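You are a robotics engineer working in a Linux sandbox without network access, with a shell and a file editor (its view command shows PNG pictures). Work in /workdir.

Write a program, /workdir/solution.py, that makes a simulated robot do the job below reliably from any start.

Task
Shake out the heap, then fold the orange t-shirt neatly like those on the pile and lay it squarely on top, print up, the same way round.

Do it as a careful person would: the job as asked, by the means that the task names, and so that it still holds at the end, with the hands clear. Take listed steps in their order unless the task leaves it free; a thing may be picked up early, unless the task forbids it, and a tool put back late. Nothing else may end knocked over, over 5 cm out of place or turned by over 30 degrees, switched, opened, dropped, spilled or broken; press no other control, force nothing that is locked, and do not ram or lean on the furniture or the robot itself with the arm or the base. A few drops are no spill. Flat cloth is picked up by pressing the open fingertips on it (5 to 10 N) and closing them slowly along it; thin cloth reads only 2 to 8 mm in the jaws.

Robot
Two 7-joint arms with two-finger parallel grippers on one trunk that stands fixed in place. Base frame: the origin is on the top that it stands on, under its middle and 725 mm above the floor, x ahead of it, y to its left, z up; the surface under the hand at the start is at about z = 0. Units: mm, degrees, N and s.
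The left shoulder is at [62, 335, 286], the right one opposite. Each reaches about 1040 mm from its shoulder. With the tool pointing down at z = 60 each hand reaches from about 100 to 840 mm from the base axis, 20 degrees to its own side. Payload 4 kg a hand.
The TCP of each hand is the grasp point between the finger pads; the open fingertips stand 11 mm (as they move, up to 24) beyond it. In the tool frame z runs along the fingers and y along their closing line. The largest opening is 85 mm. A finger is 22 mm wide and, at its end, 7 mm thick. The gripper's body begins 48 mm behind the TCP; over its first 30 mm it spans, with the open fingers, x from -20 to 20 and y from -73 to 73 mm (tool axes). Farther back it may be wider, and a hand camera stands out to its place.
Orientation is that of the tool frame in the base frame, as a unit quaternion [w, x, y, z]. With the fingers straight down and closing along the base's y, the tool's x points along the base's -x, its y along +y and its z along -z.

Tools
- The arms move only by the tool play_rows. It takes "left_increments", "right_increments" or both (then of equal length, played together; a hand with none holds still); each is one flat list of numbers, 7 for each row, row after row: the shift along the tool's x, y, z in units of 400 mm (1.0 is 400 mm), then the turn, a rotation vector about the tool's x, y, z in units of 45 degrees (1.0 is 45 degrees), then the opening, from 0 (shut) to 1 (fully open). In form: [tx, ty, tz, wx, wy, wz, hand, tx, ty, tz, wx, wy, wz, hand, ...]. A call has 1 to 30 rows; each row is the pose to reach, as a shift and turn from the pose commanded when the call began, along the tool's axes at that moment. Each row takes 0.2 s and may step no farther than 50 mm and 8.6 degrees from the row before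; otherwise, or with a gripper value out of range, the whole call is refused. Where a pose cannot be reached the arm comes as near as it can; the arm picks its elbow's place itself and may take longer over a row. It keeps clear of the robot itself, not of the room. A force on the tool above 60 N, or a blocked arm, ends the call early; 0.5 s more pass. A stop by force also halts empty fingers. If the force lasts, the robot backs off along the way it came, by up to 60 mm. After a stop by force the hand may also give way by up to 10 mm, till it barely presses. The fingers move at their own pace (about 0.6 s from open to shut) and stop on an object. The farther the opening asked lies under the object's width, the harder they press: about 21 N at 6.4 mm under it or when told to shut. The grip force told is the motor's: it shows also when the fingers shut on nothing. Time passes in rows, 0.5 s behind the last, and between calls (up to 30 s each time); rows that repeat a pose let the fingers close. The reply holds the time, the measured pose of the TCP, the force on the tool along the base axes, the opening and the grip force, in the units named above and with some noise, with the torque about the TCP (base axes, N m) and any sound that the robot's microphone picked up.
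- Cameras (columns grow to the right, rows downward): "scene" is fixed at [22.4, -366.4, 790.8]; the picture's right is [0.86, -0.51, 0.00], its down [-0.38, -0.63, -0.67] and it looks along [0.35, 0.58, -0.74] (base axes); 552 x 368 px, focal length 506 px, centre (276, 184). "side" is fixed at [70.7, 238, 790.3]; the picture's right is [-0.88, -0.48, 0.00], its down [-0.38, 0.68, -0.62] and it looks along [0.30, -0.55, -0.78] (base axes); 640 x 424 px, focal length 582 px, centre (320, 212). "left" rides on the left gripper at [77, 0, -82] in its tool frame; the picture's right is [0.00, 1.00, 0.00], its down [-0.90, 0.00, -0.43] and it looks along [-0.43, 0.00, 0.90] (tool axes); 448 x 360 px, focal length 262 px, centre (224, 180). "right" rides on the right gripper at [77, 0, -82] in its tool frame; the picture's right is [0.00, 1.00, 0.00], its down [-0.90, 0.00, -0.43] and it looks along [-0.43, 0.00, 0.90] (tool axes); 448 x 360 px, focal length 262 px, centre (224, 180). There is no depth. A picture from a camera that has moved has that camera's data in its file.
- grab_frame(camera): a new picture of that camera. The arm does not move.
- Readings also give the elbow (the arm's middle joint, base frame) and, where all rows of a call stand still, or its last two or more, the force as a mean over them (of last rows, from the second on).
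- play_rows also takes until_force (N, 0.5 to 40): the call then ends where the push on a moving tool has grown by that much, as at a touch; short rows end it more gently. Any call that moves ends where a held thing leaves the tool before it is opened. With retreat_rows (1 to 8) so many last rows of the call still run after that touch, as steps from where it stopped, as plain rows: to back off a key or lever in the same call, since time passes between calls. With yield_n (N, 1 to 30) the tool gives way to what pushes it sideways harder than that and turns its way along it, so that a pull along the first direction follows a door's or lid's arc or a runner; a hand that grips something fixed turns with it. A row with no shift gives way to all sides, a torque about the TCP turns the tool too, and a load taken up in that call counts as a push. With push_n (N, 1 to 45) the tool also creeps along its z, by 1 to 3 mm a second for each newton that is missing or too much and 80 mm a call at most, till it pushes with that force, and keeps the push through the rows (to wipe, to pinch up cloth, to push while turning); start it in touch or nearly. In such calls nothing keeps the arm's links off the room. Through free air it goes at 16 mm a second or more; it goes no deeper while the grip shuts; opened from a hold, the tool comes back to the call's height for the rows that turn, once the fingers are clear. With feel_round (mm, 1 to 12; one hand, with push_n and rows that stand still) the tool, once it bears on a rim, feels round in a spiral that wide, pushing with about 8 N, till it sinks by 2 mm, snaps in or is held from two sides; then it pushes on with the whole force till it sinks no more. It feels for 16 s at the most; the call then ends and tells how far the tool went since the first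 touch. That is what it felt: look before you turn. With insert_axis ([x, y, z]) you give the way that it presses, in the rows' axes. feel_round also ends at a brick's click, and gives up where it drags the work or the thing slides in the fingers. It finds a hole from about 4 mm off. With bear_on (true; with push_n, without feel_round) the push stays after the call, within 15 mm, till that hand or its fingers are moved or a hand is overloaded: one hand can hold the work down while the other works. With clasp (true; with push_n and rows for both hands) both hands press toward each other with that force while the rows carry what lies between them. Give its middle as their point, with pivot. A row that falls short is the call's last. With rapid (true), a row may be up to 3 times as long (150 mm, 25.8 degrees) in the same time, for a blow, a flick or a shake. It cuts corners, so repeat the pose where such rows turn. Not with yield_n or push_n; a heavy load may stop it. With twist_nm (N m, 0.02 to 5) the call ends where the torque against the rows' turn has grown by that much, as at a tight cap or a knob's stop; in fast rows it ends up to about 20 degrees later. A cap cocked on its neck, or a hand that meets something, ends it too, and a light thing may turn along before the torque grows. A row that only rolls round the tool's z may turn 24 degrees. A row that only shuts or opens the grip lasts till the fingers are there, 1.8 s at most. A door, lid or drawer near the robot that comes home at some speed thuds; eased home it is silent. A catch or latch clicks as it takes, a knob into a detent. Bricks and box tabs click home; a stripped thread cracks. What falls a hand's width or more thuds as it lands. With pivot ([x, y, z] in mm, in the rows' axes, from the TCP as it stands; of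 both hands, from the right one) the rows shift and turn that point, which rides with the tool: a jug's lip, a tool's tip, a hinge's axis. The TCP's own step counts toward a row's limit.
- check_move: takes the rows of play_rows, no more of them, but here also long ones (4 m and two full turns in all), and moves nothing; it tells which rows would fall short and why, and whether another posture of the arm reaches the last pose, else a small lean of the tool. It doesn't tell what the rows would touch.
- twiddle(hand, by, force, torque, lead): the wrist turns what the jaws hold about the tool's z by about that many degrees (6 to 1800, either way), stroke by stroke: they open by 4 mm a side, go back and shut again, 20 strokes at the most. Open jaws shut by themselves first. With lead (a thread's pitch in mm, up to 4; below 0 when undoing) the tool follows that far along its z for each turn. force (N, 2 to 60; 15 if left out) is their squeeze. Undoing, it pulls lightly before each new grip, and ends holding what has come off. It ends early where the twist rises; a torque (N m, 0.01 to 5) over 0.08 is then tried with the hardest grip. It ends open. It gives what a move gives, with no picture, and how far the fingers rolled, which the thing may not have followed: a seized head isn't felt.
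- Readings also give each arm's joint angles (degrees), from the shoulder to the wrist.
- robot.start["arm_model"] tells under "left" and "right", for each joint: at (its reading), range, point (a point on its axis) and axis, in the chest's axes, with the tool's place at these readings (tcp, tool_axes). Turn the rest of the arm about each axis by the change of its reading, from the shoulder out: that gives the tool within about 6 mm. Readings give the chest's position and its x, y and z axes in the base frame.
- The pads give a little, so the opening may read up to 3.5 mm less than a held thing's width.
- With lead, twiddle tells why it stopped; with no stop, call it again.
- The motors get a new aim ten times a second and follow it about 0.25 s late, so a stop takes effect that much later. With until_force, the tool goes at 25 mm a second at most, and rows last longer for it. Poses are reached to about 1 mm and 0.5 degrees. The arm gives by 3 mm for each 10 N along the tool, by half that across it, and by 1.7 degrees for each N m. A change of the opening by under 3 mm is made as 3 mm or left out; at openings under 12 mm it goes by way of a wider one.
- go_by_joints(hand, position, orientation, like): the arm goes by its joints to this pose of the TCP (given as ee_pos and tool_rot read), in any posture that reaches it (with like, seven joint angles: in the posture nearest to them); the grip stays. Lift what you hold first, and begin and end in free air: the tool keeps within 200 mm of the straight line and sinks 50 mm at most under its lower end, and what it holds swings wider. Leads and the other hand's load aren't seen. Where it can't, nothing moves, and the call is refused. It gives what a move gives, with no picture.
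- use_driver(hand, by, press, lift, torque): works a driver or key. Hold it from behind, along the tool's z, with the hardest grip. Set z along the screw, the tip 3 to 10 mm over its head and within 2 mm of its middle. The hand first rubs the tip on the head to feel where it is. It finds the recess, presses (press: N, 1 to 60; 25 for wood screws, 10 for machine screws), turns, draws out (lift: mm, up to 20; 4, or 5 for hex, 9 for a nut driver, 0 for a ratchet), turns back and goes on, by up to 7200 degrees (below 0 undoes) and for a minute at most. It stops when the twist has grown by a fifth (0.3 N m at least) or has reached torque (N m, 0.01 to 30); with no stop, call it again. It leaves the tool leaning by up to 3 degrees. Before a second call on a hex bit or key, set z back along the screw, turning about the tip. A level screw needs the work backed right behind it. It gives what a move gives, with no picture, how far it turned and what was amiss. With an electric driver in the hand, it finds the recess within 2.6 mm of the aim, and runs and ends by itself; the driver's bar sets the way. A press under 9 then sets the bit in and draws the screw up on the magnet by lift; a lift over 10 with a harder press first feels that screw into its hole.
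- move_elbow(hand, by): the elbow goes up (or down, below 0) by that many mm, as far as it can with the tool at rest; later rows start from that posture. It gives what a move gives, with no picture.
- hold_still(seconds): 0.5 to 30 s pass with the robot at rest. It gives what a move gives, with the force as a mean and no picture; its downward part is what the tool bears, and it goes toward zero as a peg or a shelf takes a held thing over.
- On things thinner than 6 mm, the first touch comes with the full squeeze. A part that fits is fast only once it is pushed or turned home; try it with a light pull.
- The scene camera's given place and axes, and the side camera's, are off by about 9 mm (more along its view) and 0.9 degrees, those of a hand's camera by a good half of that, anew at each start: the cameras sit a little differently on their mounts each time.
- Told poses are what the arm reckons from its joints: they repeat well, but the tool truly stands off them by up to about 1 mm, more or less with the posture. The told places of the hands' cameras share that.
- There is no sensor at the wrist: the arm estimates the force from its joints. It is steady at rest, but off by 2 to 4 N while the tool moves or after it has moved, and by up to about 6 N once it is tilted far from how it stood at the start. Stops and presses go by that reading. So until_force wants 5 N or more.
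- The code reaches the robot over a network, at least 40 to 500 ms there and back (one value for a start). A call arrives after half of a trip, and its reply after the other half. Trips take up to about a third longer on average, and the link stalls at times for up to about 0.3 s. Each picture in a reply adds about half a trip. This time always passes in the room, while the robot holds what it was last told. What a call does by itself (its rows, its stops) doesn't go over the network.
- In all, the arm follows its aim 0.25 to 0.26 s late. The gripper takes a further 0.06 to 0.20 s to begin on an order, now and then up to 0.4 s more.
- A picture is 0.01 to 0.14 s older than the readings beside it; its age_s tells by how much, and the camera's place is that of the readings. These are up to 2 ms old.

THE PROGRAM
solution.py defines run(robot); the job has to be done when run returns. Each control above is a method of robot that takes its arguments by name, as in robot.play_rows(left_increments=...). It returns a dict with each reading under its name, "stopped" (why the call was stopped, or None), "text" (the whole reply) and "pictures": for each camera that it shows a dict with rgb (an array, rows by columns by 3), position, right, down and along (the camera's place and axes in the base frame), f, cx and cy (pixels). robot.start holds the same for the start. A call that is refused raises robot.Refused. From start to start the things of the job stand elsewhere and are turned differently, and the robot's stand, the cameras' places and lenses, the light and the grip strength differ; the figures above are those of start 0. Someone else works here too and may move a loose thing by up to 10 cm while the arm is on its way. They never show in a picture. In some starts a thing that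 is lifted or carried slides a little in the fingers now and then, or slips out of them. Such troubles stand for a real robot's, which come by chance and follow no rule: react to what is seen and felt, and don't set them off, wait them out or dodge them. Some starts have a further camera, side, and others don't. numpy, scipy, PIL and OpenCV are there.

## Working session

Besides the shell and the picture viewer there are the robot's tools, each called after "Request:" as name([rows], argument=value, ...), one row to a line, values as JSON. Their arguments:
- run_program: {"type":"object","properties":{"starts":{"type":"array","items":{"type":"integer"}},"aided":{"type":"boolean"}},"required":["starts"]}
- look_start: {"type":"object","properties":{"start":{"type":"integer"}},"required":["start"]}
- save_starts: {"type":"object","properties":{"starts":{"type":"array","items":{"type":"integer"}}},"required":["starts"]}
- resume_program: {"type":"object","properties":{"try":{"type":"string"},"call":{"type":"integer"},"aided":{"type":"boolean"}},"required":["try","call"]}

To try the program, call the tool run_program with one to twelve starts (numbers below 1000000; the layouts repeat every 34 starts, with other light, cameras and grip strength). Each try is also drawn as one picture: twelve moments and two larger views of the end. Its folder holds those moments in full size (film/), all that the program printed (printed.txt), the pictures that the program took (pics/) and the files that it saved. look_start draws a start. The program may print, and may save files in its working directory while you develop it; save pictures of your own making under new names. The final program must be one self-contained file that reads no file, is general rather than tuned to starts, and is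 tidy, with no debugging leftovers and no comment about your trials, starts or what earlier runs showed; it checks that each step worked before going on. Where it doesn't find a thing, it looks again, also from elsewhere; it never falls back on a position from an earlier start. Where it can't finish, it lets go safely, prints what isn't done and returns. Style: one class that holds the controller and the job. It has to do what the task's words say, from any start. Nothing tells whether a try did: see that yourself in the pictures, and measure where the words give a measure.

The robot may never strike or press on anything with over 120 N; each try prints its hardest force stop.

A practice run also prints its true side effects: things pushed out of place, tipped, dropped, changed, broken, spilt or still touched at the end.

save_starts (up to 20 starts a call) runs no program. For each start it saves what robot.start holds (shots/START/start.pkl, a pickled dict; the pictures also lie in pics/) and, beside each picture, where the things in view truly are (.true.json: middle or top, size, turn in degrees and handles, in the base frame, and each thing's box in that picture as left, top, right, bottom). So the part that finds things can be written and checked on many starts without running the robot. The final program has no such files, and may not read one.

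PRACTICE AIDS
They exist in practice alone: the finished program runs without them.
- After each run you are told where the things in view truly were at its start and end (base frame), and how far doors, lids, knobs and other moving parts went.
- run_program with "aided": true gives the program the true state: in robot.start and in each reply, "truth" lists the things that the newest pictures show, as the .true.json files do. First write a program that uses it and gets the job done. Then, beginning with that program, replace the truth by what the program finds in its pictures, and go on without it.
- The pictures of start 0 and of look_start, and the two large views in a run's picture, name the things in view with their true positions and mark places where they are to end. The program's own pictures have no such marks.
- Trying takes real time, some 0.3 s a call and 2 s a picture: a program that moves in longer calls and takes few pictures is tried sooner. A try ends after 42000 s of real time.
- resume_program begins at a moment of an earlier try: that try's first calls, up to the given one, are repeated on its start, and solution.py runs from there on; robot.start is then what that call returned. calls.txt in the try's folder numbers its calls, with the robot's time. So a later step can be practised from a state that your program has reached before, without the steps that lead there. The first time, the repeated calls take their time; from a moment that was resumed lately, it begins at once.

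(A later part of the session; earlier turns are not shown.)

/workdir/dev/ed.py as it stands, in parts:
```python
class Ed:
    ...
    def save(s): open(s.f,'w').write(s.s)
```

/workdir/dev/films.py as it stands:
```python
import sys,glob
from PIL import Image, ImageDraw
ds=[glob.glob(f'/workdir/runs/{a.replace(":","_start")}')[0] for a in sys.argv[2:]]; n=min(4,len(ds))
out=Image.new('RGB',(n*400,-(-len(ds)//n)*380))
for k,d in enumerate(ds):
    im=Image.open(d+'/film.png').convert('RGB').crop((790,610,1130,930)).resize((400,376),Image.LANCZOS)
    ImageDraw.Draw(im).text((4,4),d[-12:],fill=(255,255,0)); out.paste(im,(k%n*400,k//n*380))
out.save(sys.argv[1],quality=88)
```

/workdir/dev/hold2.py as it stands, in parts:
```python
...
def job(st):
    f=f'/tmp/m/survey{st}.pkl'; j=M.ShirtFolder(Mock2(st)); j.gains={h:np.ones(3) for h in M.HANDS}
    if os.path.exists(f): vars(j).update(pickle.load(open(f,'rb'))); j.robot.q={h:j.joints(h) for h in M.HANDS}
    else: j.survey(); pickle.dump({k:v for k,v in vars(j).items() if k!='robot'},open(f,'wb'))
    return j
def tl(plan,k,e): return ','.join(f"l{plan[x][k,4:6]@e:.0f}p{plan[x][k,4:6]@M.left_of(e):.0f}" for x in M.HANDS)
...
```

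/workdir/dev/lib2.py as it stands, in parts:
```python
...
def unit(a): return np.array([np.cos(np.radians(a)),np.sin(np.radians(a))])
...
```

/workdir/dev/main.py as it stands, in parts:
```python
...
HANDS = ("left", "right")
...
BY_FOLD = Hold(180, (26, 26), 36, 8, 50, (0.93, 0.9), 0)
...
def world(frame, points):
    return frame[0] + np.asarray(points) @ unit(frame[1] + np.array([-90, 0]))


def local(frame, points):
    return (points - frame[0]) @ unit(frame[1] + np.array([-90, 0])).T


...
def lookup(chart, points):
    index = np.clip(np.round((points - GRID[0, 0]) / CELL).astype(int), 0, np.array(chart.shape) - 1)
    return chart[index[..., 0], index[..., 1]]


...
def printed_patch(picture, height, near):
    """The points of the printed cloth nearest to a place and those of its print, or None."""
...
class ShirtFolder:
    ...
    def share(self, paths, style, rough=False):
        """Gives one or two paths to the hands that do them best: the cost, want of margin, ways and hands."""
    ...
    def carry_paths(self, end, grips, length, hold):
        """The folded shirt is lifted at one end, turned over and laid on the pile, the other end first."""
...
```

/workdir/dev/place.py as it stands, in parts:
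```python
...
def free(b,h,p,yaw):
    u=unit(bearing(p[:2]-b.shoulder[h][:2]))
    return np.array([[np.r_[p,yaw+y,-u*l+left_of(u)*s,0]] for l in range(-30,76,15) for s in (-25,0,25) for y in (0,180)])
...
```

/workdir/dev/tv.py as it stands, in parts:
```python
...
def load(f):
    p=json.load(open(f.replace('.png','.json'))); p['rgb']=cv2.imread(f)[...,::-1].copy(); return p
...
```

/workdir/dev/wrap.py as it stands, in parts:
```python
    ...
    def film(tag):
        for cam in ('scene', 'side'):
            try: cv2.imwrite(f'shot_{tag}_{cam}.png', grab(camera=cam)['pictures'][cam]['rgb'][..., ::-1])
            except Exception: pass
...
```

View /workdir/dev/t.jpg

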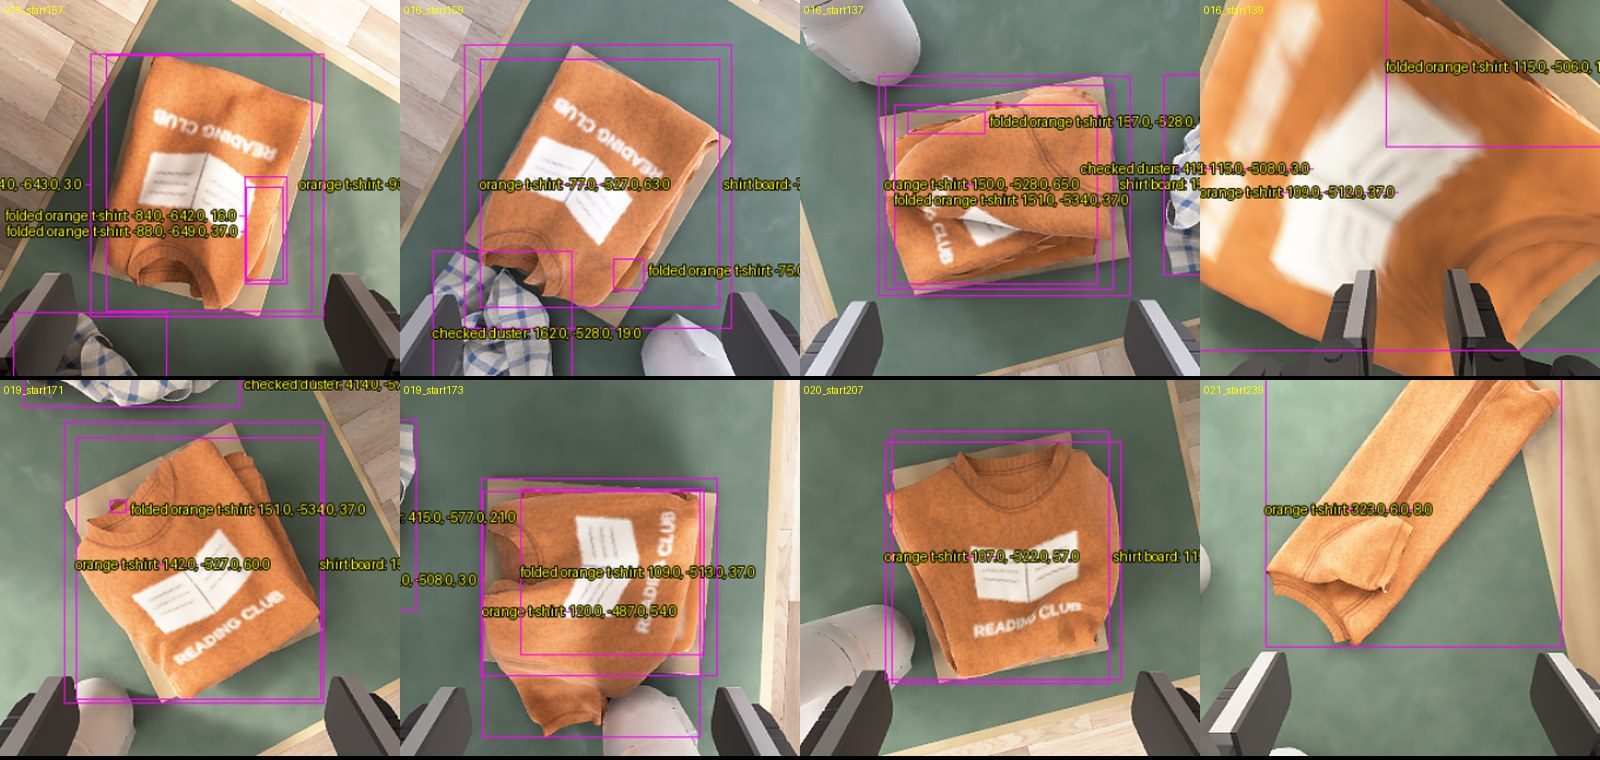

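```bash
cd /workdir/dev; cat > e5.py <<'E'
import sys,re,glob,pickle,cv2,numpy as np,os
sys.path.insert(0,'/workdir/dev')
from main import *
def sides(pile,pr):
    x,y=local(pile,pr).T; return np.percentile(x[y>y.mean()],(1,99))
for f in sorted(glob.glob(f'/workdir/runs/{sys.argv[1]}_start*/end*.pkl')):
    p,pile,T=pickle.load(open(f,'rb'))[:3]; S=pickle.load(open(sorted(glob.glob(os.path.dirname(f)+'/state*.pkl'),key=lambda s:int(re.findall(r'state(\d+)',s)[0]))[-1],'rb'))
    ref=sides(S['pile'],S['pile_print']); out=[]
    for h in (15,24):
        seen=printed_patch(p,S['pile_height']+h,pile[0])
        if seen is None: continue
        pts,pr=seen; out.append(np.round(sides(pile,pr)-ref))
    pts=printed_patch(p,S['pile_height']+8,pile[0])[0]; x=local(pile,pts)[:,0]
    ray=np.r_[pile[0],60]-p['position']
    o=T.get('o'); L=lambda q:np.round(local(pile,np.array(q)[...,:2])).astype(int).tolist()
    print(f[-21:-4],'ref',np.round(ref),np.round(local(S['pile'],S['pile_print']).mean(0)),'err',*out,'view',np.round(local((np.zeros(2),pile[1]),ray[:2])/-ray[2],2),'ext',round(x.min()),round(x.max()),'area',round(len(pr)/len(S['pile_print']),2),o and L(o['neck']),S['pile_size'].round())
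E
python3 e5.py '02[12]'
```

```text
021_start249/end0 ref [-53.  52.] [ -0. -26.] err [-13.  -7.] [-11.  -9.] view [0.01 0.01] ext -112 113 area 1.02 [-23, 105] [189. 230.]
021_start249/end1 ref [-53.  52.] [ -0. -26.] err [-13.  -8.] [-10.  -9.] view [ 0.01 -0.01] ext -113 107 area 1.01 [-23, 105] [189. 230.]
021_start249/end2 ref [-53.  52.] [ -0. -26.] err [-9. -5.] [-7. -6.] view [ 0.02 -0.  ] ext -110 110 area 1.01 [-19, 105] [189. 230.]
021_start250/end0 ref [-54.  52.] [ -1. -24.] err [-6. -3.] [-5. -4.] view [0.01 0.01] ext -116 107 area 1.0 [4, 116] [186. 223.]
021_start250/end1 ref [-54.  52.] [ -1. -24.] err [2. 4.] [2. 2.] view [-0.    0.01] ext -98 114 area 0.98 [14, 115] [186. 223.]
021_start250/end2 ref [-54.  52.] [ -1. -24.] err [-8. -6.] [-7. -6.] view [ 0.01 -0.  ] ext -109 104 area 1.01 [3, 114] [186. 223.]
021_start254/end0 ref [-55.  50.] [ -1. -24.] err [-13.  -6.] [-11.  -9.] view [0.   0.01] ext -108 102 area 1.06 [-11, 108] [187. 226.]
021_start254/end1 ref [-55.  50.] [ -1. -24.] err [ 0. -2.] [ 3. -3.] view [0.01 0.01] ext -102 104 area 0.96 [-1, 109] [187. 226.]
021_start256/end0 ref [-55.  50.] [ -3. -25.] err [-15.  -7.] [-13.  -8.] view [0.01 0.01] ext -94 109 area 1.06 [-15, 116] [186. 226.]
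021_start256/end1 ref [-55.  50.] [ -3. -25.] err [-15.  -7.] [-13.  -9.] view [0.01 0.  ] ext -95 107 area 1.06 [-16, 116] [186. 226.]
021_start260/end0 ref [-58.  55.] [ -2. -28.] err [-1. -1.] [ 1. -2.] view [-0.01  0.  ] ext -115 113 area 0.96 [5, 118] [195. 236.]
021_start260/end1 ref [-58.  55.] [ -2. -28.] err [14. 13.] [15. 11.] view [ 0.01 -0.  ] ext -91 130 area 0.94 [22, 115] [195. 236.]
021_start260/end2 ref [-58.  55.] [ -2. -28.] err [ 0. -1.] [ 1. -2.] view [ 0.01 -0.  ] ext -111 113 area 0.97 [5, 114] [195. 236.]
021_start262/end0 ref [-57.  52.] [ -2. -26.] err [-8. -5.] [-7. -5.] view [0.01 0.01] ext -120 122 area 0.97 [-5, 117] [189. 232.]
021_start262/end1 ref [-57.  52.] [ -2. -26.] err [-0.  0.] [ 1. -0.] view [0.01 0.01] ext -117 123 area 0.95 [3, 119] [189. 232.]
021_start266/end0 ref [-56.  52.] [ -2. -25.] err [11. 19.] [13. 17.] view [0.01 0.01] ext -101 110 area 1.04 [31, 123] [189. 228.]
021_start266/end1 ref [-56.  52.] [ -2. -25.] err [10. 18.] [11. 16.] view [0.01 0.  ] ext -110 106 area 1.05 [31, 123] [189. 228.]
021_start266/end2 ref [-56.  52.] [ -2. -25.] err [14. 21.] [15. 19.] view [0.01 0.01] ext -104 111 area 1.04 [34, 122] [189. 228.]
021_start267/end0 ref [-50.  54.] [  2. -24.] err [-11.  -3.] [-10.  -4.] view [0.   0.01] ext -94 87 area 1.07 [-6, 112] [185. 223.]
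021_start267/end1 ref [-50.  54.] [  2. -24.] err [-11.  -3.] [-10.  -4.] view [ 0.01 -0.  ] ext -94 87 area 1.08 [-6, 112] [185. 223.]
021_start268/end0 ref [-53.  53.] [  0. -25.] err [-15. -10.] [-13. -12.] view [0.01 0.01] ext -120 139 area 0.97 [-15, 115] [189. 229.]
021_start268/end1 ref [-53.  53.] [  0. -25.] err [-1.  1.] [ 0. -2.] view [0.01 0.01] ext -115 131 area 0.93 [-1, 116] [189. 229.]
021_start271/end0 ref [-56.  50.] [ -3. -24.] err [-8. -2.] [-6. -3.] view [0.   0.01] ext -95 94 area 1.05 [-8, 117] [188. 228.]
021_start271/end1 ref [-56.  50.] [ -3. -24.] err [ 2. -0.] [ 4. -2.] view [ 0.01 -0.01] ext -96 93 area 0.94 [-3, 121] [188. 228.]
022_start273/end0 ref [-53.  50.] [ -2. -26.] err [-25. -21.] [-24. -21.] view [0.01 0.01] ext -113 88 area 1.07 None [189. 230.]
022_start284/end0 ref [-51.  51.] [ -0. -24.] err [-15. -10.] [-12. -11.] view [0.01 0.01] ext -89 86 area 1.06 None [183. 220.]
022_start285/end0 ref [-55.  50.] [ -2. -28.] err [12. 18.] [15. 15.] view [0.01 0.01] ext -87 110 area 1.02 None [185. 226.]
022_start288/end0 ref [-52.  50.] [ -1. -24.] err [-3.  1.] [-2. -0.] view [0.01 0.01] ext -106 90 area 1.02 None [183. 221.]
022_start290/end0 ref [-56.  50.] [ -3. -26.] err [ 9. 15.] [10. 13.] view [0.01 0.01] ext -105 100 area 1.05 None [189. 229.]
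022_start292/end0 ref [-56.  52.] [ -2. -25.] err [-15.  -7.] [-14.  -8.] view [0.01 0.01] ext -96 99 area 1.05 None [192. 231.]
022_start296/end0 ref [-52.  56.] [  3. -25.] err [ 6. 14.] [ 8. 13.] view [0.01 0.01] ext -106 97 area 1.03 None [192. 229.]
022_start298/end0 ref [-54.  52.] [ -1. -26.] err [-9. -2.] [-8. -4.] view [0.01 0.01] ext -107 101 area 1.07 None [194. 233.]
022_start300/end0 ref [-54.  52.] [ -1. -25.] err [-13.  -8.] [-11.  -9.] view [0.01 0.01] ext -107 91 area 1.01 None [191. 229.]
022_start302/end0 ref [-54.  53.] [ -1. -26.] err [-7. -1.] [-5. -2.] view [0.01 0.01] ext -101 100 area 1.05 None [192. 233.]
022_start303/end0 ref [-55.  50.] [ -2. -26.] err [-11. -10.] [ -9. -11.] view [0.   0.01] ext -100 94 area 1.01 None [188. 228.]
022_start305/end0 ref [-55.  52.] [ -1. -26.] err [-18. -15.] [-17. -16.] view [0.01 0.01] ext -111 88 area 1.04 None [191. 229.]
```

```bash
cd /workdir/dev; cat > hold4.py <<'E'
from hold2 import *
for st in map(int,sys.argv[1:]):
    j=job(st); P=j.pile; s=f'{st} {P[0].round()} {round(P[1])}'
    for hold,short in [(M.BY_FOLD._replace(margins=(20,20)),k) for k in (0,50,100)]+[(M.BY_SHOULDERS,0)]:
        j.pile=(world(P,(0,short)),P[1])
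        grips = np.array([(1, 0), (-1, 0)]) * (np.c_[list(hold.margins)] - hold.widths[1] * j.pile_size[0] / 2)
        paths = j.carry_paths((j.pile[0], j.pile[1] - hold.end), grips, j.pile_size[1], hold)
        c,w,plan,h=j.share([p[-5:] for p in paths],M.CARRYING); e=M.unit(j.pile[1]-hold.end)
        s+=f' || {hold.end}/{short} c{c:.0f} w{w:.0f} {tl(plan,-3,e)}'
        if c<8: break
    y=np.arange(150,400,5); free=np.min([M.lookup(j.things,world(P,np.c_[0*y+x,y])) for x in (-80,-40,0,40,80)],0)>0
    print(s,'free to',y[np.argmin(free)] if not free.all() else 400,flush=True)
E
ls /tmp/m/survey*.pkl | wc -l; (export OMP_NUM_THREADS=1 OPENBLAS_NUM_THREADS=1; time (python3 hold4.py $(seq 0 2 33) > /tmp/h0.txt 2>&1 & python3 hold4.py $(seq 1 2 33) > /tmp/h1.txt 2>&1; wait)); sort -n /tmp/h0.txt /tmp/h1.txt
```

```text
5
0 [ 352. -415.] 61 || 180/0 c7 w0 l-22p-7,l20p-1 free to 195
1 [ 148. -541.] 356 || 180/0 c29 w6 l-45p-25,l21p0 || 180/50 c14 w0 l-40p-29,l20p0 || 180/100 c8 w0 l-11p-22,l20p0 free to 210
2 [ 346. -418.] 48 || 180/0 c7 w0 l-17p-11,l20p-0 free to 205
3 [ 102. -513.] 358 || 180/0 c47 w8 l-44p-46,l44p9 || 180/50 c53 w15 l-45p-18,l20p-0 || 180/100 c15 w0 l-45p-24,l20p2 || 0/0 c206 w33 l28p55,l-45p-29 free to 260
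4 [ 465. -537.] 15 || 180/0 c6 w0 l17p-30,l20p2 free to 230
5 [ 227. -156.] 358 || 180/0 c9 w0 l-16p-16,l18p-2 || 180/50 c6 w0 l-3p-9,l23p-4 free to 200
6 [ 557. -546.] 45 || 180/0 c12 w0 l-5p-55,l20p0 || 180/50 c10 w0 l4p-53,l20p-1 || 180/100 c9 w0 l11p-52,l20p-1 || 0/0 c8 w0 l21p33,l19p12 free to 400
7 [ 224. -158.] 3 || 180/0 c9 w0 l-21p-2,l13p-2 || 180/50 c5 w0 l-5p-5,l20p-8 free to 200
8 [ 380. -515.] 57 || 180/0 c10 w0 l-28p-25,l20p0 || 180/50 c8 w0 l-18p-25,l20p0 || 180/100 c7 w0 l-11p-26,l20p0 free to 195
9 [ 321. -572.] 24 || 180/0 c9 w0 l-14p-30,l20p-0 || 180/50 c7 w0 l-4p-30,l20p-0 free to 285
10 [ 403. -359.] 48 || 180/0 c4 w0 l-1p-17,l21p0 free to 170
11 [ 373. -451.] 72 || 180/0 c10 w0 l-27p-15,l21p-1 || 180/50 c7 w0 l-19p-16,l21p-1 free to 400
12 [ 455. -491.] 58 || 180/0 c10 w0 l-18p-32,l19p-0 || 180/50 c8 w0 l-10p-31,l19p-0 free to 225
13 [ 200. -624.] 358 || 180/0 c10 w0 l-18p-34,l21p-0 || 180/50 c9 w0 l-7p-34,l20p-0 || 180/100 c8 w0 l1p-34,l20p0 free to 200
14 [ 319. -443.] 53 || 180/0 c8 w0 l-19p-11,l21p3 free to 255
15 [ 160. -635.] 19 || 180/0 c20 w1 l-45p-33,l20p0 || 180/50 c13 w0 l-35p-32,l20p-0 || 180/100 c10 w0 l-22p-30,l20p-0 || 0/0 c15 w0 l27p27,l19p0 free to 255
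16 [ 390. -429.] 51 || 180/0 c6 w0 l-9p-19,l21p0 free to 235
17 [ 452. -531.] 68 || 180/0 c15 w0 l-39p-30,l19p1 || 180/50 c11 w0 l-28p-30,l19p0 || 180/100 c9 w0 l-18p-29,l19p0 || 0/0 c5 w0 l32p1,l20p-4 free to 400
18 [ 379. -421.] 36 || 180/0 c5 w0 l-2p-18,l21p1 free to 255
19 [ 304. -421.] 40 || 180/0 c6 w0 l-16p-6,l22p0 free to 260
20 [ 418. -423.] 66 || 180/0 c8 w0 l-23p-20,l20p-0 || 180/50 c6 w0 l-12p-17,l20p2 free to 210
21 [ -94. -648.] 16 || 180/0 c32 w7 l-39p-50,l20p0 || 180/50 c37 w11 l-23p-36,l20p-1 || 180/100 c97 w25 l-16p-36,l23p1 || 0/0 c25 w7 l-0p45,l21p-2 free to 240
22 [ 156. -573.] 358 || 180/0 c16 w0 l-45p-33,l20p-0 || 180/50 c10 w0 l-20p-26,l20p-0 || 180/100 c7 w0 l-6p-25,l20p0 free to 195
23 [ -80. -524.] 0 || 180/0 c116 w28 l-5p-20,l-13p19 || 180/50 c265 w46 l-8p-14,l-3p17 || 180/100 c345 w53 l-45p-43,l39p12 || 0/0 c47 w14 l-30p18,l20p-1 free to 185
24 [ 316. -435.] 48 || 180/0 c7 w0 l-23p-7,l20p-2 free to 250
25 [ 323. -459.] 67 || 180/0 c8 w0 l-27p-11,l20p-0 || 180/50 c7 w0 l-21p-11,l20p-0 free to 400
26 [ 367. -437.] 58 || 180/0 c8 w0 l-18p-18,l20p0 || 180/50 c6 w0 l-11p-19,l20p-0 free to 325
27 [ 388. -440.] 69 || 180/0 c9 w0 l-24p-17,l19p-1 || 180/50 c7 w0 l-16p-17,l21p0 free to 400
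28 [ 350. -410.] 55 || 180/0 c7 w0 l-16p-10,l20p-1 free to 280
29 [ 381. -419.] 47 || 180/0 c6 w0 l-9p-19,l21p-0 free to 235
30 [ 435. -438.] 64 || 180/0 c9 w0 l-19p-25,l20p-0 || 180/50 c7 w0 l-11p-24,l20p-0 free to 235
31 [ 416. -449.] 17 || 180/0 c5 w0 l10p-15,l20p8 free to 230
32 [ 356. -380.] 49 || 180/0 c5 w0 l-9p-10,l21p1 free to 170
33 [ 396. -413.] 31 || 180/0 c5 w0 l2p-13,l20p0 free to 245
real	1m39.582s
user	2m25.433s
sys	0m1.051s
```

```bash
cd /workdir/dev; python3 skew.py 022; for s in 249 250 254 256 260 262 266 267 268 271; do sed "s/{sys.argv\[1\]}_start\*/021_start$s/" skew.py > /tmp/sk.py; python3 /tmp/sk.py x; done; tail -30 ../runs/024_start314/calls.txt | cut -c1-200
```

```text
273 turn 10.9 off [-22. -25.] tips [[-65.0, -87.0], [66.0, -89.0]] grip [7.3, 7.5]
      z  7 w121 dz 1 l(p  1 l -8 y-20) r(p-17 l -8 y -1)
      z253 w130 dz 5 l(p 29 l  8 y-18) r(p -1 l 11 y  2)
      z 69 w131 dz-5 l(p 25 l-47 y -8) r(p  2 l 20 y -1)
284 turn 4.1 off [-12. -11.] tips [[-76.0, -91.0], [78.0, -82.0]] grip [6.4, 6.4]
      z  7 w144 dz-2 l(p  6 l -8 y -3) r(p-10 l -8 y -4)
      z258 w157 dz-9 l(p 26 l  2 y  1) r(p  3 l 10 y -0)
      z 65 w154 dz-0 l(p 26 l-19 y  7) r(p  1 l 20 y  3)
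285 turn -6.8 off [ 12. -15.] tips [[-44.0, -84.0], [48.0, -86.0]] grip [8.0, 7.7]
      z 10 w 82 dz 2 l(p 12 l -6 y  2) r(p-31 l -8 y -1)
      z247 w 94 dz 5 l(p 49 l -1 y  2) r(p -3 l 10 y  2)
      z 69 w 92 dz-4 l(p 40 l-18 y  5) r(p  2 l 20 y -2)
288 turn -0.9 off [ -0. -15.] tips [[-45.0, -86.0], [47.0, -85.0]] grip [7.9, 6.5]
      z  7 w 84 dz 4 l(p  3 l -6 y-14) r(p-24 l -8 y -2)
      z248 w 94 dz 1 l(p 14 l  9 y-13) r(p-10 l 15 y  2)
      z 66 w 92 dz-0 l(p 21 l-11 y-10) r(p  3 l 19 y  0)
290 turn -0.2 off [  9. -15.] tips [[-47.0, -87.0], [53.0, -84.0]] grip [7.0, 6.7]
      z 10 w 91 dz-1 l(p 19 l -2 y -3) r(p -7 l -4 y -5)
      z249 w101 dz-3 l(p 17 l-25 y  5) r(p  2 l -1 y  1)
      z 65 w100 dz-2 l(p 30 l-22 y  7) r(p -0 l 21 y  1)
292 turn 1.9 off [-12. -18.] tips [[-63.0, -90.0], [69.0, -86.0]] grip [7.6, 7.6]
      z  9 w120 dz-1 l(p 17 l -8 y  0) r(p-11 l -8 y -1)
      z253 w133 dz-4 l(p 25 l-13 y  2) r(p -5 l -8 y -0)
      z 64 w132 dz-3 l(p 17 l-20 y  5) r(p  2 l 20 y  2)
296 turn 1.1 off [ 12. -21.] tips [[-60.0, -90.0], [64.0, -82.0]] grip [7.6, 6.8]
      z  8 w116 dz 1 l(p  0 l -4 y -3) r(p-23 l -5 y -3)
      z258 w125 dz-6 l(p 13 l-13 y -0) r(p-11 l 35 y  2)
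      z 65 w125 dz-1 l(p  8 l-18 y  4) r(p -1 l 21 y  4)
298 turn 4.6 off [ -7. -24.] tips [[-77.0, -85.0], [82.0, -84.0]] grip [7.9, 7.7]
      z  7 w148 dz 0 l(p  6 l -4 y -1) r(p-10 l -4 y -1)
      z250 w160 dz 1 l(p 19 l -8 y  2) r(p -2 l-10 y -0)
      z 66 w159 dz-1 l(p 12 l-19 y  3) r(p  1 l 20 y  0)
300 turn 6.0 off [-10.  -7.] tips [[-49.0, -93.0], [52.0, -89.0]] grip [8.1, 8.1]
      z  9 w 91 dz-1 l(p 16 l -7 y  1) r(p -9 l -9 y -4)
      z183 w101 dz 0 l(p 15 l-37 y  6) r(p -3 l -2 y -1)
      z 68 w101 dz-3 l(p 24 l-38 y 13) r(p  3 l 20 y  1)
302 turn -0.4 off [ -4. -20.] tips [[-64.0, -90.0], [69.0, -88.0]] grip [8.0, 7.6]
      z  9 w124 dz-1 l(p 21 l -8 y  3) r(p -7 l -8 y -0)
      z249 w134 dz 1 l(p 28 l -7 y  3) r(p -4 l -8 y -1)
      z 64 w133 dz-2 l(p 21 l-17 y  5) r(p  1 l 20 y -0)
303 turn 7.3 off [-11. -11.] tips [[-38.0, -90.0], [38.0, -91.0]] grip [6.5, 6.5]
      z 10 w 65 dz-1 l(p 25 l -8 y  1) r(p -9 l -8 y -2)
      z256 w 76 dz 1 l(p 29 l 12 y -1) r(p -2 l -8 y  1)
      z 65 w 76 dz-3 l(p 33 l -0 y -0) r(p  1 l 19 y -2)
305 turn 10.7 off [-17. -17.] tips [[-76.0, -85.0], [78.0, -87.0]] grip [7.2, 5.2]
      z  6 w144 dz 1 l(p  3 l -8 y  1) r(p-13 l -8 y  0)
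      z247 w152 dz 6 l(p 11 l -2 y  2) r(p-16 l-11 y -0)
      z 66 w154 dz-0 l(p 14 l  1 y -1) r(p  1 l 19 y -1)
249 turn 6.1 off [ -9. -16.] tips [[-70.0, -85.0], [74.0, -94.0]] grip [3.8, 2.1]
      z  7 w136 dz 0 l(p  7 l  0 y -1) r(p-13 l-10 y -2)
      z267 w145 dz-6 l(p -0 l-26 y -4) r(p-18 l-13 y -6)
      z 66 w144 dz-2 l(p  6 l-36 y -2) r(p -0 l 20 y -4)
250 turn 3.2 off [ -5. -12.] tips [[-70.0, -97.0], [71.0, -94.0]] grip [2.9, 2.9]
      z  6 w129 dz-0 l(p  1 l-10 y -1) r(p-17 l-10 y -2)
      z167 w141 dz-2 l(p 25 l-13 y  3) r(p -4 l 16 y  1)
      z 60 w141 dz-0 l(p 31 l-21 y  6) r(p -0 l 20 y  1)
254 turn 3.9 off [-11. -17.] tips [[-72.0, -97.0], [62.0, -85.0]] grip [2.0, 6.7]
      z  6 w125 dz-1 l(p  1 l-10 y  1) r(p-11 l -0 y  1)
      z261 w131 dz 7 l(p 24 l  2 y  3) r(p -3 l  8 y  5)
      z 66 w134 dz-1 l(p 11 l-18 y  7) r(p  2 l 19 y  5)
256 turn 2.0 off [-12.  -4.] tips [[-71.0, -78.0], [70.0, -98.0]] grip [7.2, 1.7]
      z  7 w131 dz-2 l(p  2 l  0 y  3) r(p-18 l -4 y  3)
      z259 w141 dz 3 l(p 37 l 14 y -7) r(p -5 l-20 y -5)
      z 67 w143 dz-1 l(p 17 l -4 y -7) r(p -2 l 21 y -8)
260 turn 1.9 off [ -2. -13.] tips [[-74.0, -97.0], [75.0, -95.0]] grip [1.6, 3.2]
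      z  6 w138 dz 1 l(p 30 l -8 y  8) r(p -7 l-11 y 13)
      z262 w152 dz-3 l(p 41 l 13 y  4) r(p  7 l 22 y 15)
      z 59 w149 dz-1 l(p 29 l-49 y 20) r(p  5 l 22 y 15)
262 turn 1.7 off [ -8. -10.] tips [[-71.0, -95.0], [68.0, -94.0]] grip [1.9, 1.9]
      z  7 w129 dz-2 l(p 21 l-10 y  1) r(p -5 l-10 y -1)
      z176 w144 dz 2 l(p 20 l-17 y  3) r(p -5 l-12 y -1)
      z 59 w139 dz-1 l(p  4 l-29 y  2) r(p -0 l 19 y  1)
266 turn -5.3 off [11. 16.] tips [[-74.0, -74.0], [69.0, -77.0]] grip [4.3, 6.9]
      z  5 w134 dz 2 l(p 18 l  0 y  1) r(p -8 l  0 y  1)
      z163 w145 dz 1 l(p  1 l-26 y  1) r(p -8 l  3 y  1)
      z 63 w143 dz-0 l(p  5 l-22 y -0) r(p -1 l 20 y -1)
267 turn 0.8 off [-4. -7.] tips [[-69.0, -97.0], [68.0, -78.0]] grip [4.8, 7.0]
      z  8 w130 dz-2 l(p  2 l-10 y -3) r(p-17 l -1 y -3)
      z265 w140 dz-3 l(p  8 l-21 y  6) r(p -5 l  8 y  4)
      z 65 w139 dz-1 l(p 12 l-11 y  9) r(p  4 l 20 y  7)
268 turn 3.4 off [-11. -13.] tips [[-73.0, -96.0], [71.0, -90.0]] grip [1.9, 1.9]
      z  5 w132 dz-1 l(p 19 l-10 y -0) r(p -5 l-10 y -3)
      z256 w144 dz-5 l(p 28 l-10 y  3) r(p -0 l-11 y  1)
      z 64 w144 dz-1 l(p 11 l-30 y  6) r(p -9 l-15 y  2)
271 turn 0.8 off [-7. -2.] tips [[-72.0, -80.0], [72.0, -85.0]] grip [8.0, 8.0]
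      z  7 w138 dz-1 l(p 21 l -0 y  1) r(p -5 l -0 y  1)
      z261 w144 dz 2 l(p 17 l -2 y  2) r(p-11 l -6 y  0)
      z 64 w144 dz-1 l(p 13 l  1 y -2) r(p -1 l 24 y -2)
104 296.7 s grab_frame
105 297.0 s grab_frame
106 298.3 s play_rows
107 301.2 s play_rows
108 305.9 s play_rows
109 308.1 s play_rows
110 311.3 s play_rows
111 314.4 s play_rows
112 315.9 s go_by_joints
113 316.1 s grab_frame
114 316.4 s grab_frame
115 319.3 s play_rows
116 320.9 s go_by_joints
117 323.1 s go_by_joints
118 323.3 s grab_frame
119 335.5 s play_rows
120 336.9 s go_by_joints
121 338.4 s go_by_joints
122 339.7 s play_rows
123 339.9 s grab_frame
124 340.3 s grab_frame
125 341.8 s play_rows
126 344.7 s play_rows
127 351.2 s play_rows
128 354.2 s play_rows
129 356.6 s play_rows
130 360.8 s play_rows
131 362.8 s go_by_joints
132 364.3 s go_by_joints
133 364.4 s grab_frame
```

```bash
cd /workdir/dev; python3 films.py t.jpg 008:21 008:23 009:21 009:3; for d in 008_start21 008_start23 009_start21 016_start157 016_start159; do echo $d; tail -6 ../runs/$d/log.txt | cut -c1-260; done; sed -n '/def carry_paths/,/return paths/p' ../runs/016_start159/solution.py; grep -nE "^(CARRY|BALANC|HALF)" -A1 ../runs/016_start159/solution.py; for d in ../runs/0{19,20}*; do grep -l "None, 'size'" $d/log.txt; done
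```

```text
008_start21
[  86  28.0] swing ('right', True, 0)
[  89  28.0] see_shirt #8 area 27 print False T own[[205, -392], [274, -368], [351, -456], [211, -307]] neck[368, -374, 5] open0.21 top111.0
[ 106  28.0] choose_place ([160, -270], 240, 'room', 51, [1, 0], 'n', 0)
[ 181  55.0] swing ('left', True, 3)
[ 187  56.1] pre 0 {'left': [187, -290], 'right': [355, -447]} [np.True_, np.True_] T own[[205, -392], [274, -368], [351, -456], [211, -307]] neck[368, -374, 5] open0.21 top111.0
[ 187  56.1] end T own[[205, -392], [274, -368], [351, -456], [211, -307]] neck[368, -374, 5] open0.21 top111.0 [[171.0, -343.0, 4.0], [353.0, -475.0, 8.0], [387.0, -391.0, 2.0], [190.0, -289.0, 4.0]]
008_start23
[  73  22.6] swing ('left', True, 2)
[  86  26.9] swing ('right', True, 3)
[  88  26.9] see_shirt #8 area 34 print False T own[[106, -241], [174, -214], [255, -299], [109, -156]] neck[268, -217, 5] open0.2 top111.0
[ 109  26.9] choose_place ([182, -7], 196, 'room', 47, [1, 0], 'n', 0)
[ 192  54.8] pre 0 {'left': [84, -144], 'right': [283, -303]} [np.True_, np.True_] T own[[106, -241], [174, -214], [255, -299], [109, -156]] neck[268, -217, 5] open0.2 top111.0
[ 192  54.8] end T own[[106, -241], [174, -214], [255, -299], [109, -156]] neck[268, -217, 5] open0.2 top111.0 [[71.0, -193.0, 4.0], [258.0, -318.0, 8.0], [289.0, -233.0, 2.0], [88.0, -138.0, 4.0]]
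009_start21
[3558 236.9] see_shirt #28 area 132 print False T own[[467, -244], [173, -370], [47, -117], [357, 42]] neck[174, 21, 2] open0.85 top40.0
[3558 236.9] overhang {0: [-26, -82], 1: [-314, -106]}
[3719 250.2] pinch (False, 'want', 0, [25.9, 25.9], {'r': ([152, -370], 35, 22), 'l': ([20, -112], 5, 30)})
[3733 254.1] see_shirt #30 area 131 print False T own[[467, -244], [173, -369], [59, -117], [357, 42]] neck[174, 21, 2] open0.84 top41.0
[3733 254.1] overhang {0: [-26, -81], 1: [-314, -96]}
[3733 254.1] end T own[[467, -244], [173, -369], [59, -117], [357, 42]] neck[174, 21, 2] open0.84 top41.0 [[35.0, -54.0, 1.0], [173.0, -369.0, 4.0], [467.0, -244.0, 3.0], [351.0, 84.0, 3.0]]
016_start157
[11131 789.6] swing ('left', True, 4)
[11153 797.4] swing ('right', True, 1)
[11245 804.1] pinch (True, 'want', 0, [(85.2, 360), (7.8, 33)], {'r': ([176, -72], 'l-10p0', 25)}, 186)
[11489 818.9] swing ('left', True, 2)
[11498 824.5] swing ('right', True, 4)
[11502 825.9] end  None
016_start159
[6262 526.0] swing ('left', True, 7)
[6365 534.6] pinch (True, 'want', 0, [(85.3, 360), (4.4, 30)], {'r': ([154, -76], 'l-10p0', 26)}, 119)
[6783 546.2] route (['r', 'l', 'r'], 53)
[6804 555.6] swing ('left', True, 7)
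[6809 558.0] swing ('right', True, 2)
[6811 558.0] end  None
    def carry_paths(self, end, corners, length, inset):
        """The folded shirt is lifted at these places of its fold, turned over and laid on the pile, its collar first."""
        hang, top, level = length - corners[:, 1].mean() - inset / 2, length + CARRY_DRAG, self.pile_height
        goal = (world(self.pile, (0, -length / 2)), end[1] + wrap(self.pile[1] + 180 - end[1]))
        pivot = self.shoulder[self.carrier(self.pile[0])][:2]
        a, b = world(end, (0, 0.8 * hang)) - pivot, world(goal, (0, -top)) - pivot
        frames = [(pivot + (norm(a) + t * (norm(b) - norm(a))) * unit(bearing(a) + t * wrap(bearing(b) - bearing(a))),
                   end[1] + t * (goal[1] - end[1])) for t in (0, 0.25, 0.5, 0.75)]
        paths = []
        for corner in corners:
            x, last = corner[0] + np.sign(corner[0]) * CARRY_TAUT, corner[1] + inset / 2
            pick = self.laid_out(end, [self.edge_grip(corner, inset, CARRY_TIP), (x, 0.3 * hang, 0.5 * hang, 0, 0.25)])
            swing = [self.laid_out(frame, [(x, 0, hang + level + 30, 0, 0.6 + 0.1 * k)]) for k, frame in enumerate(frames)]
            lay = self.laid_out(goal, [(x, -y, z + level, 0, stage) for y, z, stage in (
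                (top, hang + 15, 1), (top - 10, hang - 8, 1), (top - 0.45 * (top - last), 0.6 * hang, 1.4),
                (last + 0.17 * hang, 0.28 * hang, 1.85), (last, CARRY_LANDING, 2))])
            paths.append(np.concatenate([pick, *swing, lay]))
        return paths
46:CARRYING = np.array([(0, 1, 0.5, 0), (-20, 20, 0, 0.15), (-30, 30, 0, 0.1), (-3, 2, 0, 0.5), (-80, 80, 0, 0.015),
47-                     (-70, 70, 10, 0.015), (-55, 55, 0, 0.05), (-45, 55, 25, 0.06)]).T
--
53:HALF_INSET, HALF_TIP, LONGER = 28, 6, 6
54-ONE_HAND = False
55:CARRY_INSET, CARRY_TIP, CARRY_DRAG, CARRY_LANDING, CARRY_TAUT, CARRY_IN = 30, 10, 55, 16, 3, 4
56-
../runs/020_start234/log.txt
```

View /workdir/dev/t.jpg

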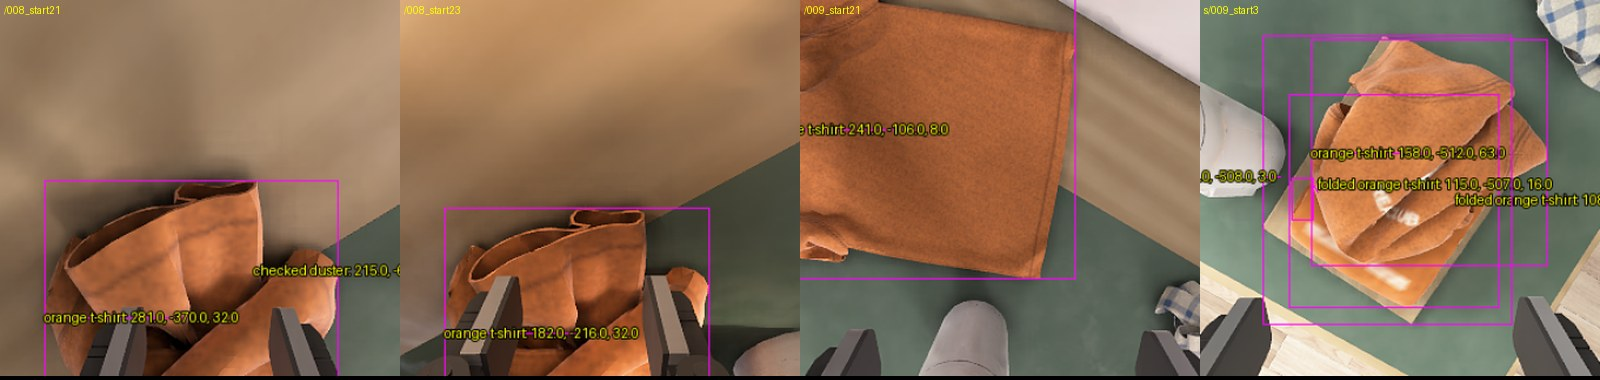

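```bash
cd /workdir/dev; cat > /tmp/oh.py <<'E'
import sys,re,glob,pickle,cv2,numpy as np
sys.path.insert(0,'/workdir/dev')
from main import *
for d in ('016_start157','016_start159','016_start137','016_start139','020_start234'):
    try: C=pickle.load(open(f'/workdir/runs/{d}/calls.pkl','rb'))
    except Exception as e: print(d,e); continue
    log=open(f'/workdir/runs/{d}/log.txt').read(); print(d, re.findall(r"pinch.*",log)[-1][:150])
    k=max(i for i,c in enumerate(C) if 'push_n' in c[1]); hs=[h for h in HANDS if h+'_increments' in C[k][1]]; h=hs[-1]; print(hs)
    for i in range(k+1,min(k+4,len(C))):
        if h+'_increments' not in C[i][1]: break
        r=C[i-1][2]; R0=Rotation.from_quat(np.roll(r[h+'_tool_rot'],-1)); p0=np.array(r[h+'_ee_pos']); inc=np.array(C[i][1][h+'_increments']).reshape(-1,7)
        s=''
        for row in inc[::3]:
            A=(R0*Rotation.from_rotvec(row[3:6]*45,degrees=True)).as_matrix(); tip=p0+R0.apply(row[:3]*400)+24*A[:,2]
            s+=f' ({tip[0]:.0f},{tip[1]:.0f},{tip[2]:.0f} zy{np.degrees(np.arcsin(A[2,1])):.0f} zx{np.degrees(np.arcsin(A[2,0])):.0f})'
        print('  ',s)
E
python3 /tmp/oh.py; python3 films.py t.jpg 020:234; python3 - <<'E'
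from PIL import Image
out=Image.new('RGB',(1600,800))
for k,s in enumerate((157,159)):
    im=Image.open(f'/workdir/runs/016_start{s}/film.png').convert('RGB'); print(im.size); out.paste(im.crop((820,620,1100,900)).resize((800,800),Image.LANCZOS),(800*k,0))
out.save('/tmp/f.jpg',quality=88)
E
```

```text
016_start157 pinch (True, 'want', 0, [(85.2, 360), (7.8, 33)], {'r': ([176, -72], 'l-10p0', 25)}, 186)
['right']
    (164,-109,41 zy9 zx-0) (152,-145,130 zy9 zx-0) (138,-188,208 zy13 zx0) (124,-230,286 zy17 zx0) (207,-273,286 zy20 zx0) (239,-354,286 zy22 zx0) (233,-434,286 zy24 zx0) (207,-513,286 zy26 zx1) (126,-567,277 zy28 zx1) (63,-606,248 zy29 zx1)
    (0,-624,203 zy16 zx0) (-62,-642,160 zy2 zx0) (-125,-660,120 zy-12 zx-0) (-180,-676,65 zy-25 zx-1)
    (-179,-676,64 zy-25 zx-0) (-196,-681,171 zy-25 zx-0)
016_start159 pinch (True, 'want', 0, [(85.3, 360), (4.4, 30)], {'r': ([154, -76], 'l-10p0', 26)}, 119)
['right']
    (139,-109,31 zy9 zx0) (129,-133,104 zy9 zx0) (108,-181,193 zy15 zx0) (87,-229,282 zy21 zx1) (164,-254,282 zy25 zx1) (211,-337,282 zy28 zx1) (196,-419,282 zy31 zx1) (142,-485,274 zy33 zx1) (83,-525,244 zy35 zx1) (17,-525,198 zy21 zx1)
    (-48,-525,155 zy5 zx0) (-113,-525,115 zy-11 zx-0) (-170,-525,59 zy-26 zx-1)
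    (-170,-525,59 zy-26 zx-1) (-187,-526,165 zy-26 zx-1)
016_start137 pinch (True, 'want', 0, [(85.1, 361), (7.2, 27)], {'r': ([330, -30], 'l-10p2', 27)}, 100)
['right']
    (317,6,29 zy-6 zx0) (306,29,106 zy4 zx6) (289,72,186 zy6 zx11) (272,114,265 zy9 zx16) (309,81,291 zy10 zx18) (373,10,291 zy10 zx19) (423,-66,291 zy11 zx21) (445,-150,291 zy12 zx22) (468,-235,291 zy13 zx23) (447,-325,291 zy13 zx25)
    (427,-416,291 zy14 zx26) (362,-492,282 zy15 zx28) (309,-543,253 zy15 zx30) (226,-537,196 zy18 zx23) (143,-531,142 zy21 zx16) (69,-526,86 zy24 zx10)
    (51,-526,65 zy25 zx8) (34,-530,171 zy25 zx8)
(1280, 1000)
(1280, 1000)Traceback (most recent call last):
  File "/tmp/oh.py", line 7, in <module>
    log=open(f'/workdir/runs/{d}/log.txt').read(); print(d, re.findall(r"pinch.*",log)[-1][:150])
                                                            ~~~~~~~~~~~~~~~~~~~~~~~~~~^^^^
IndexError: list index out of range
```

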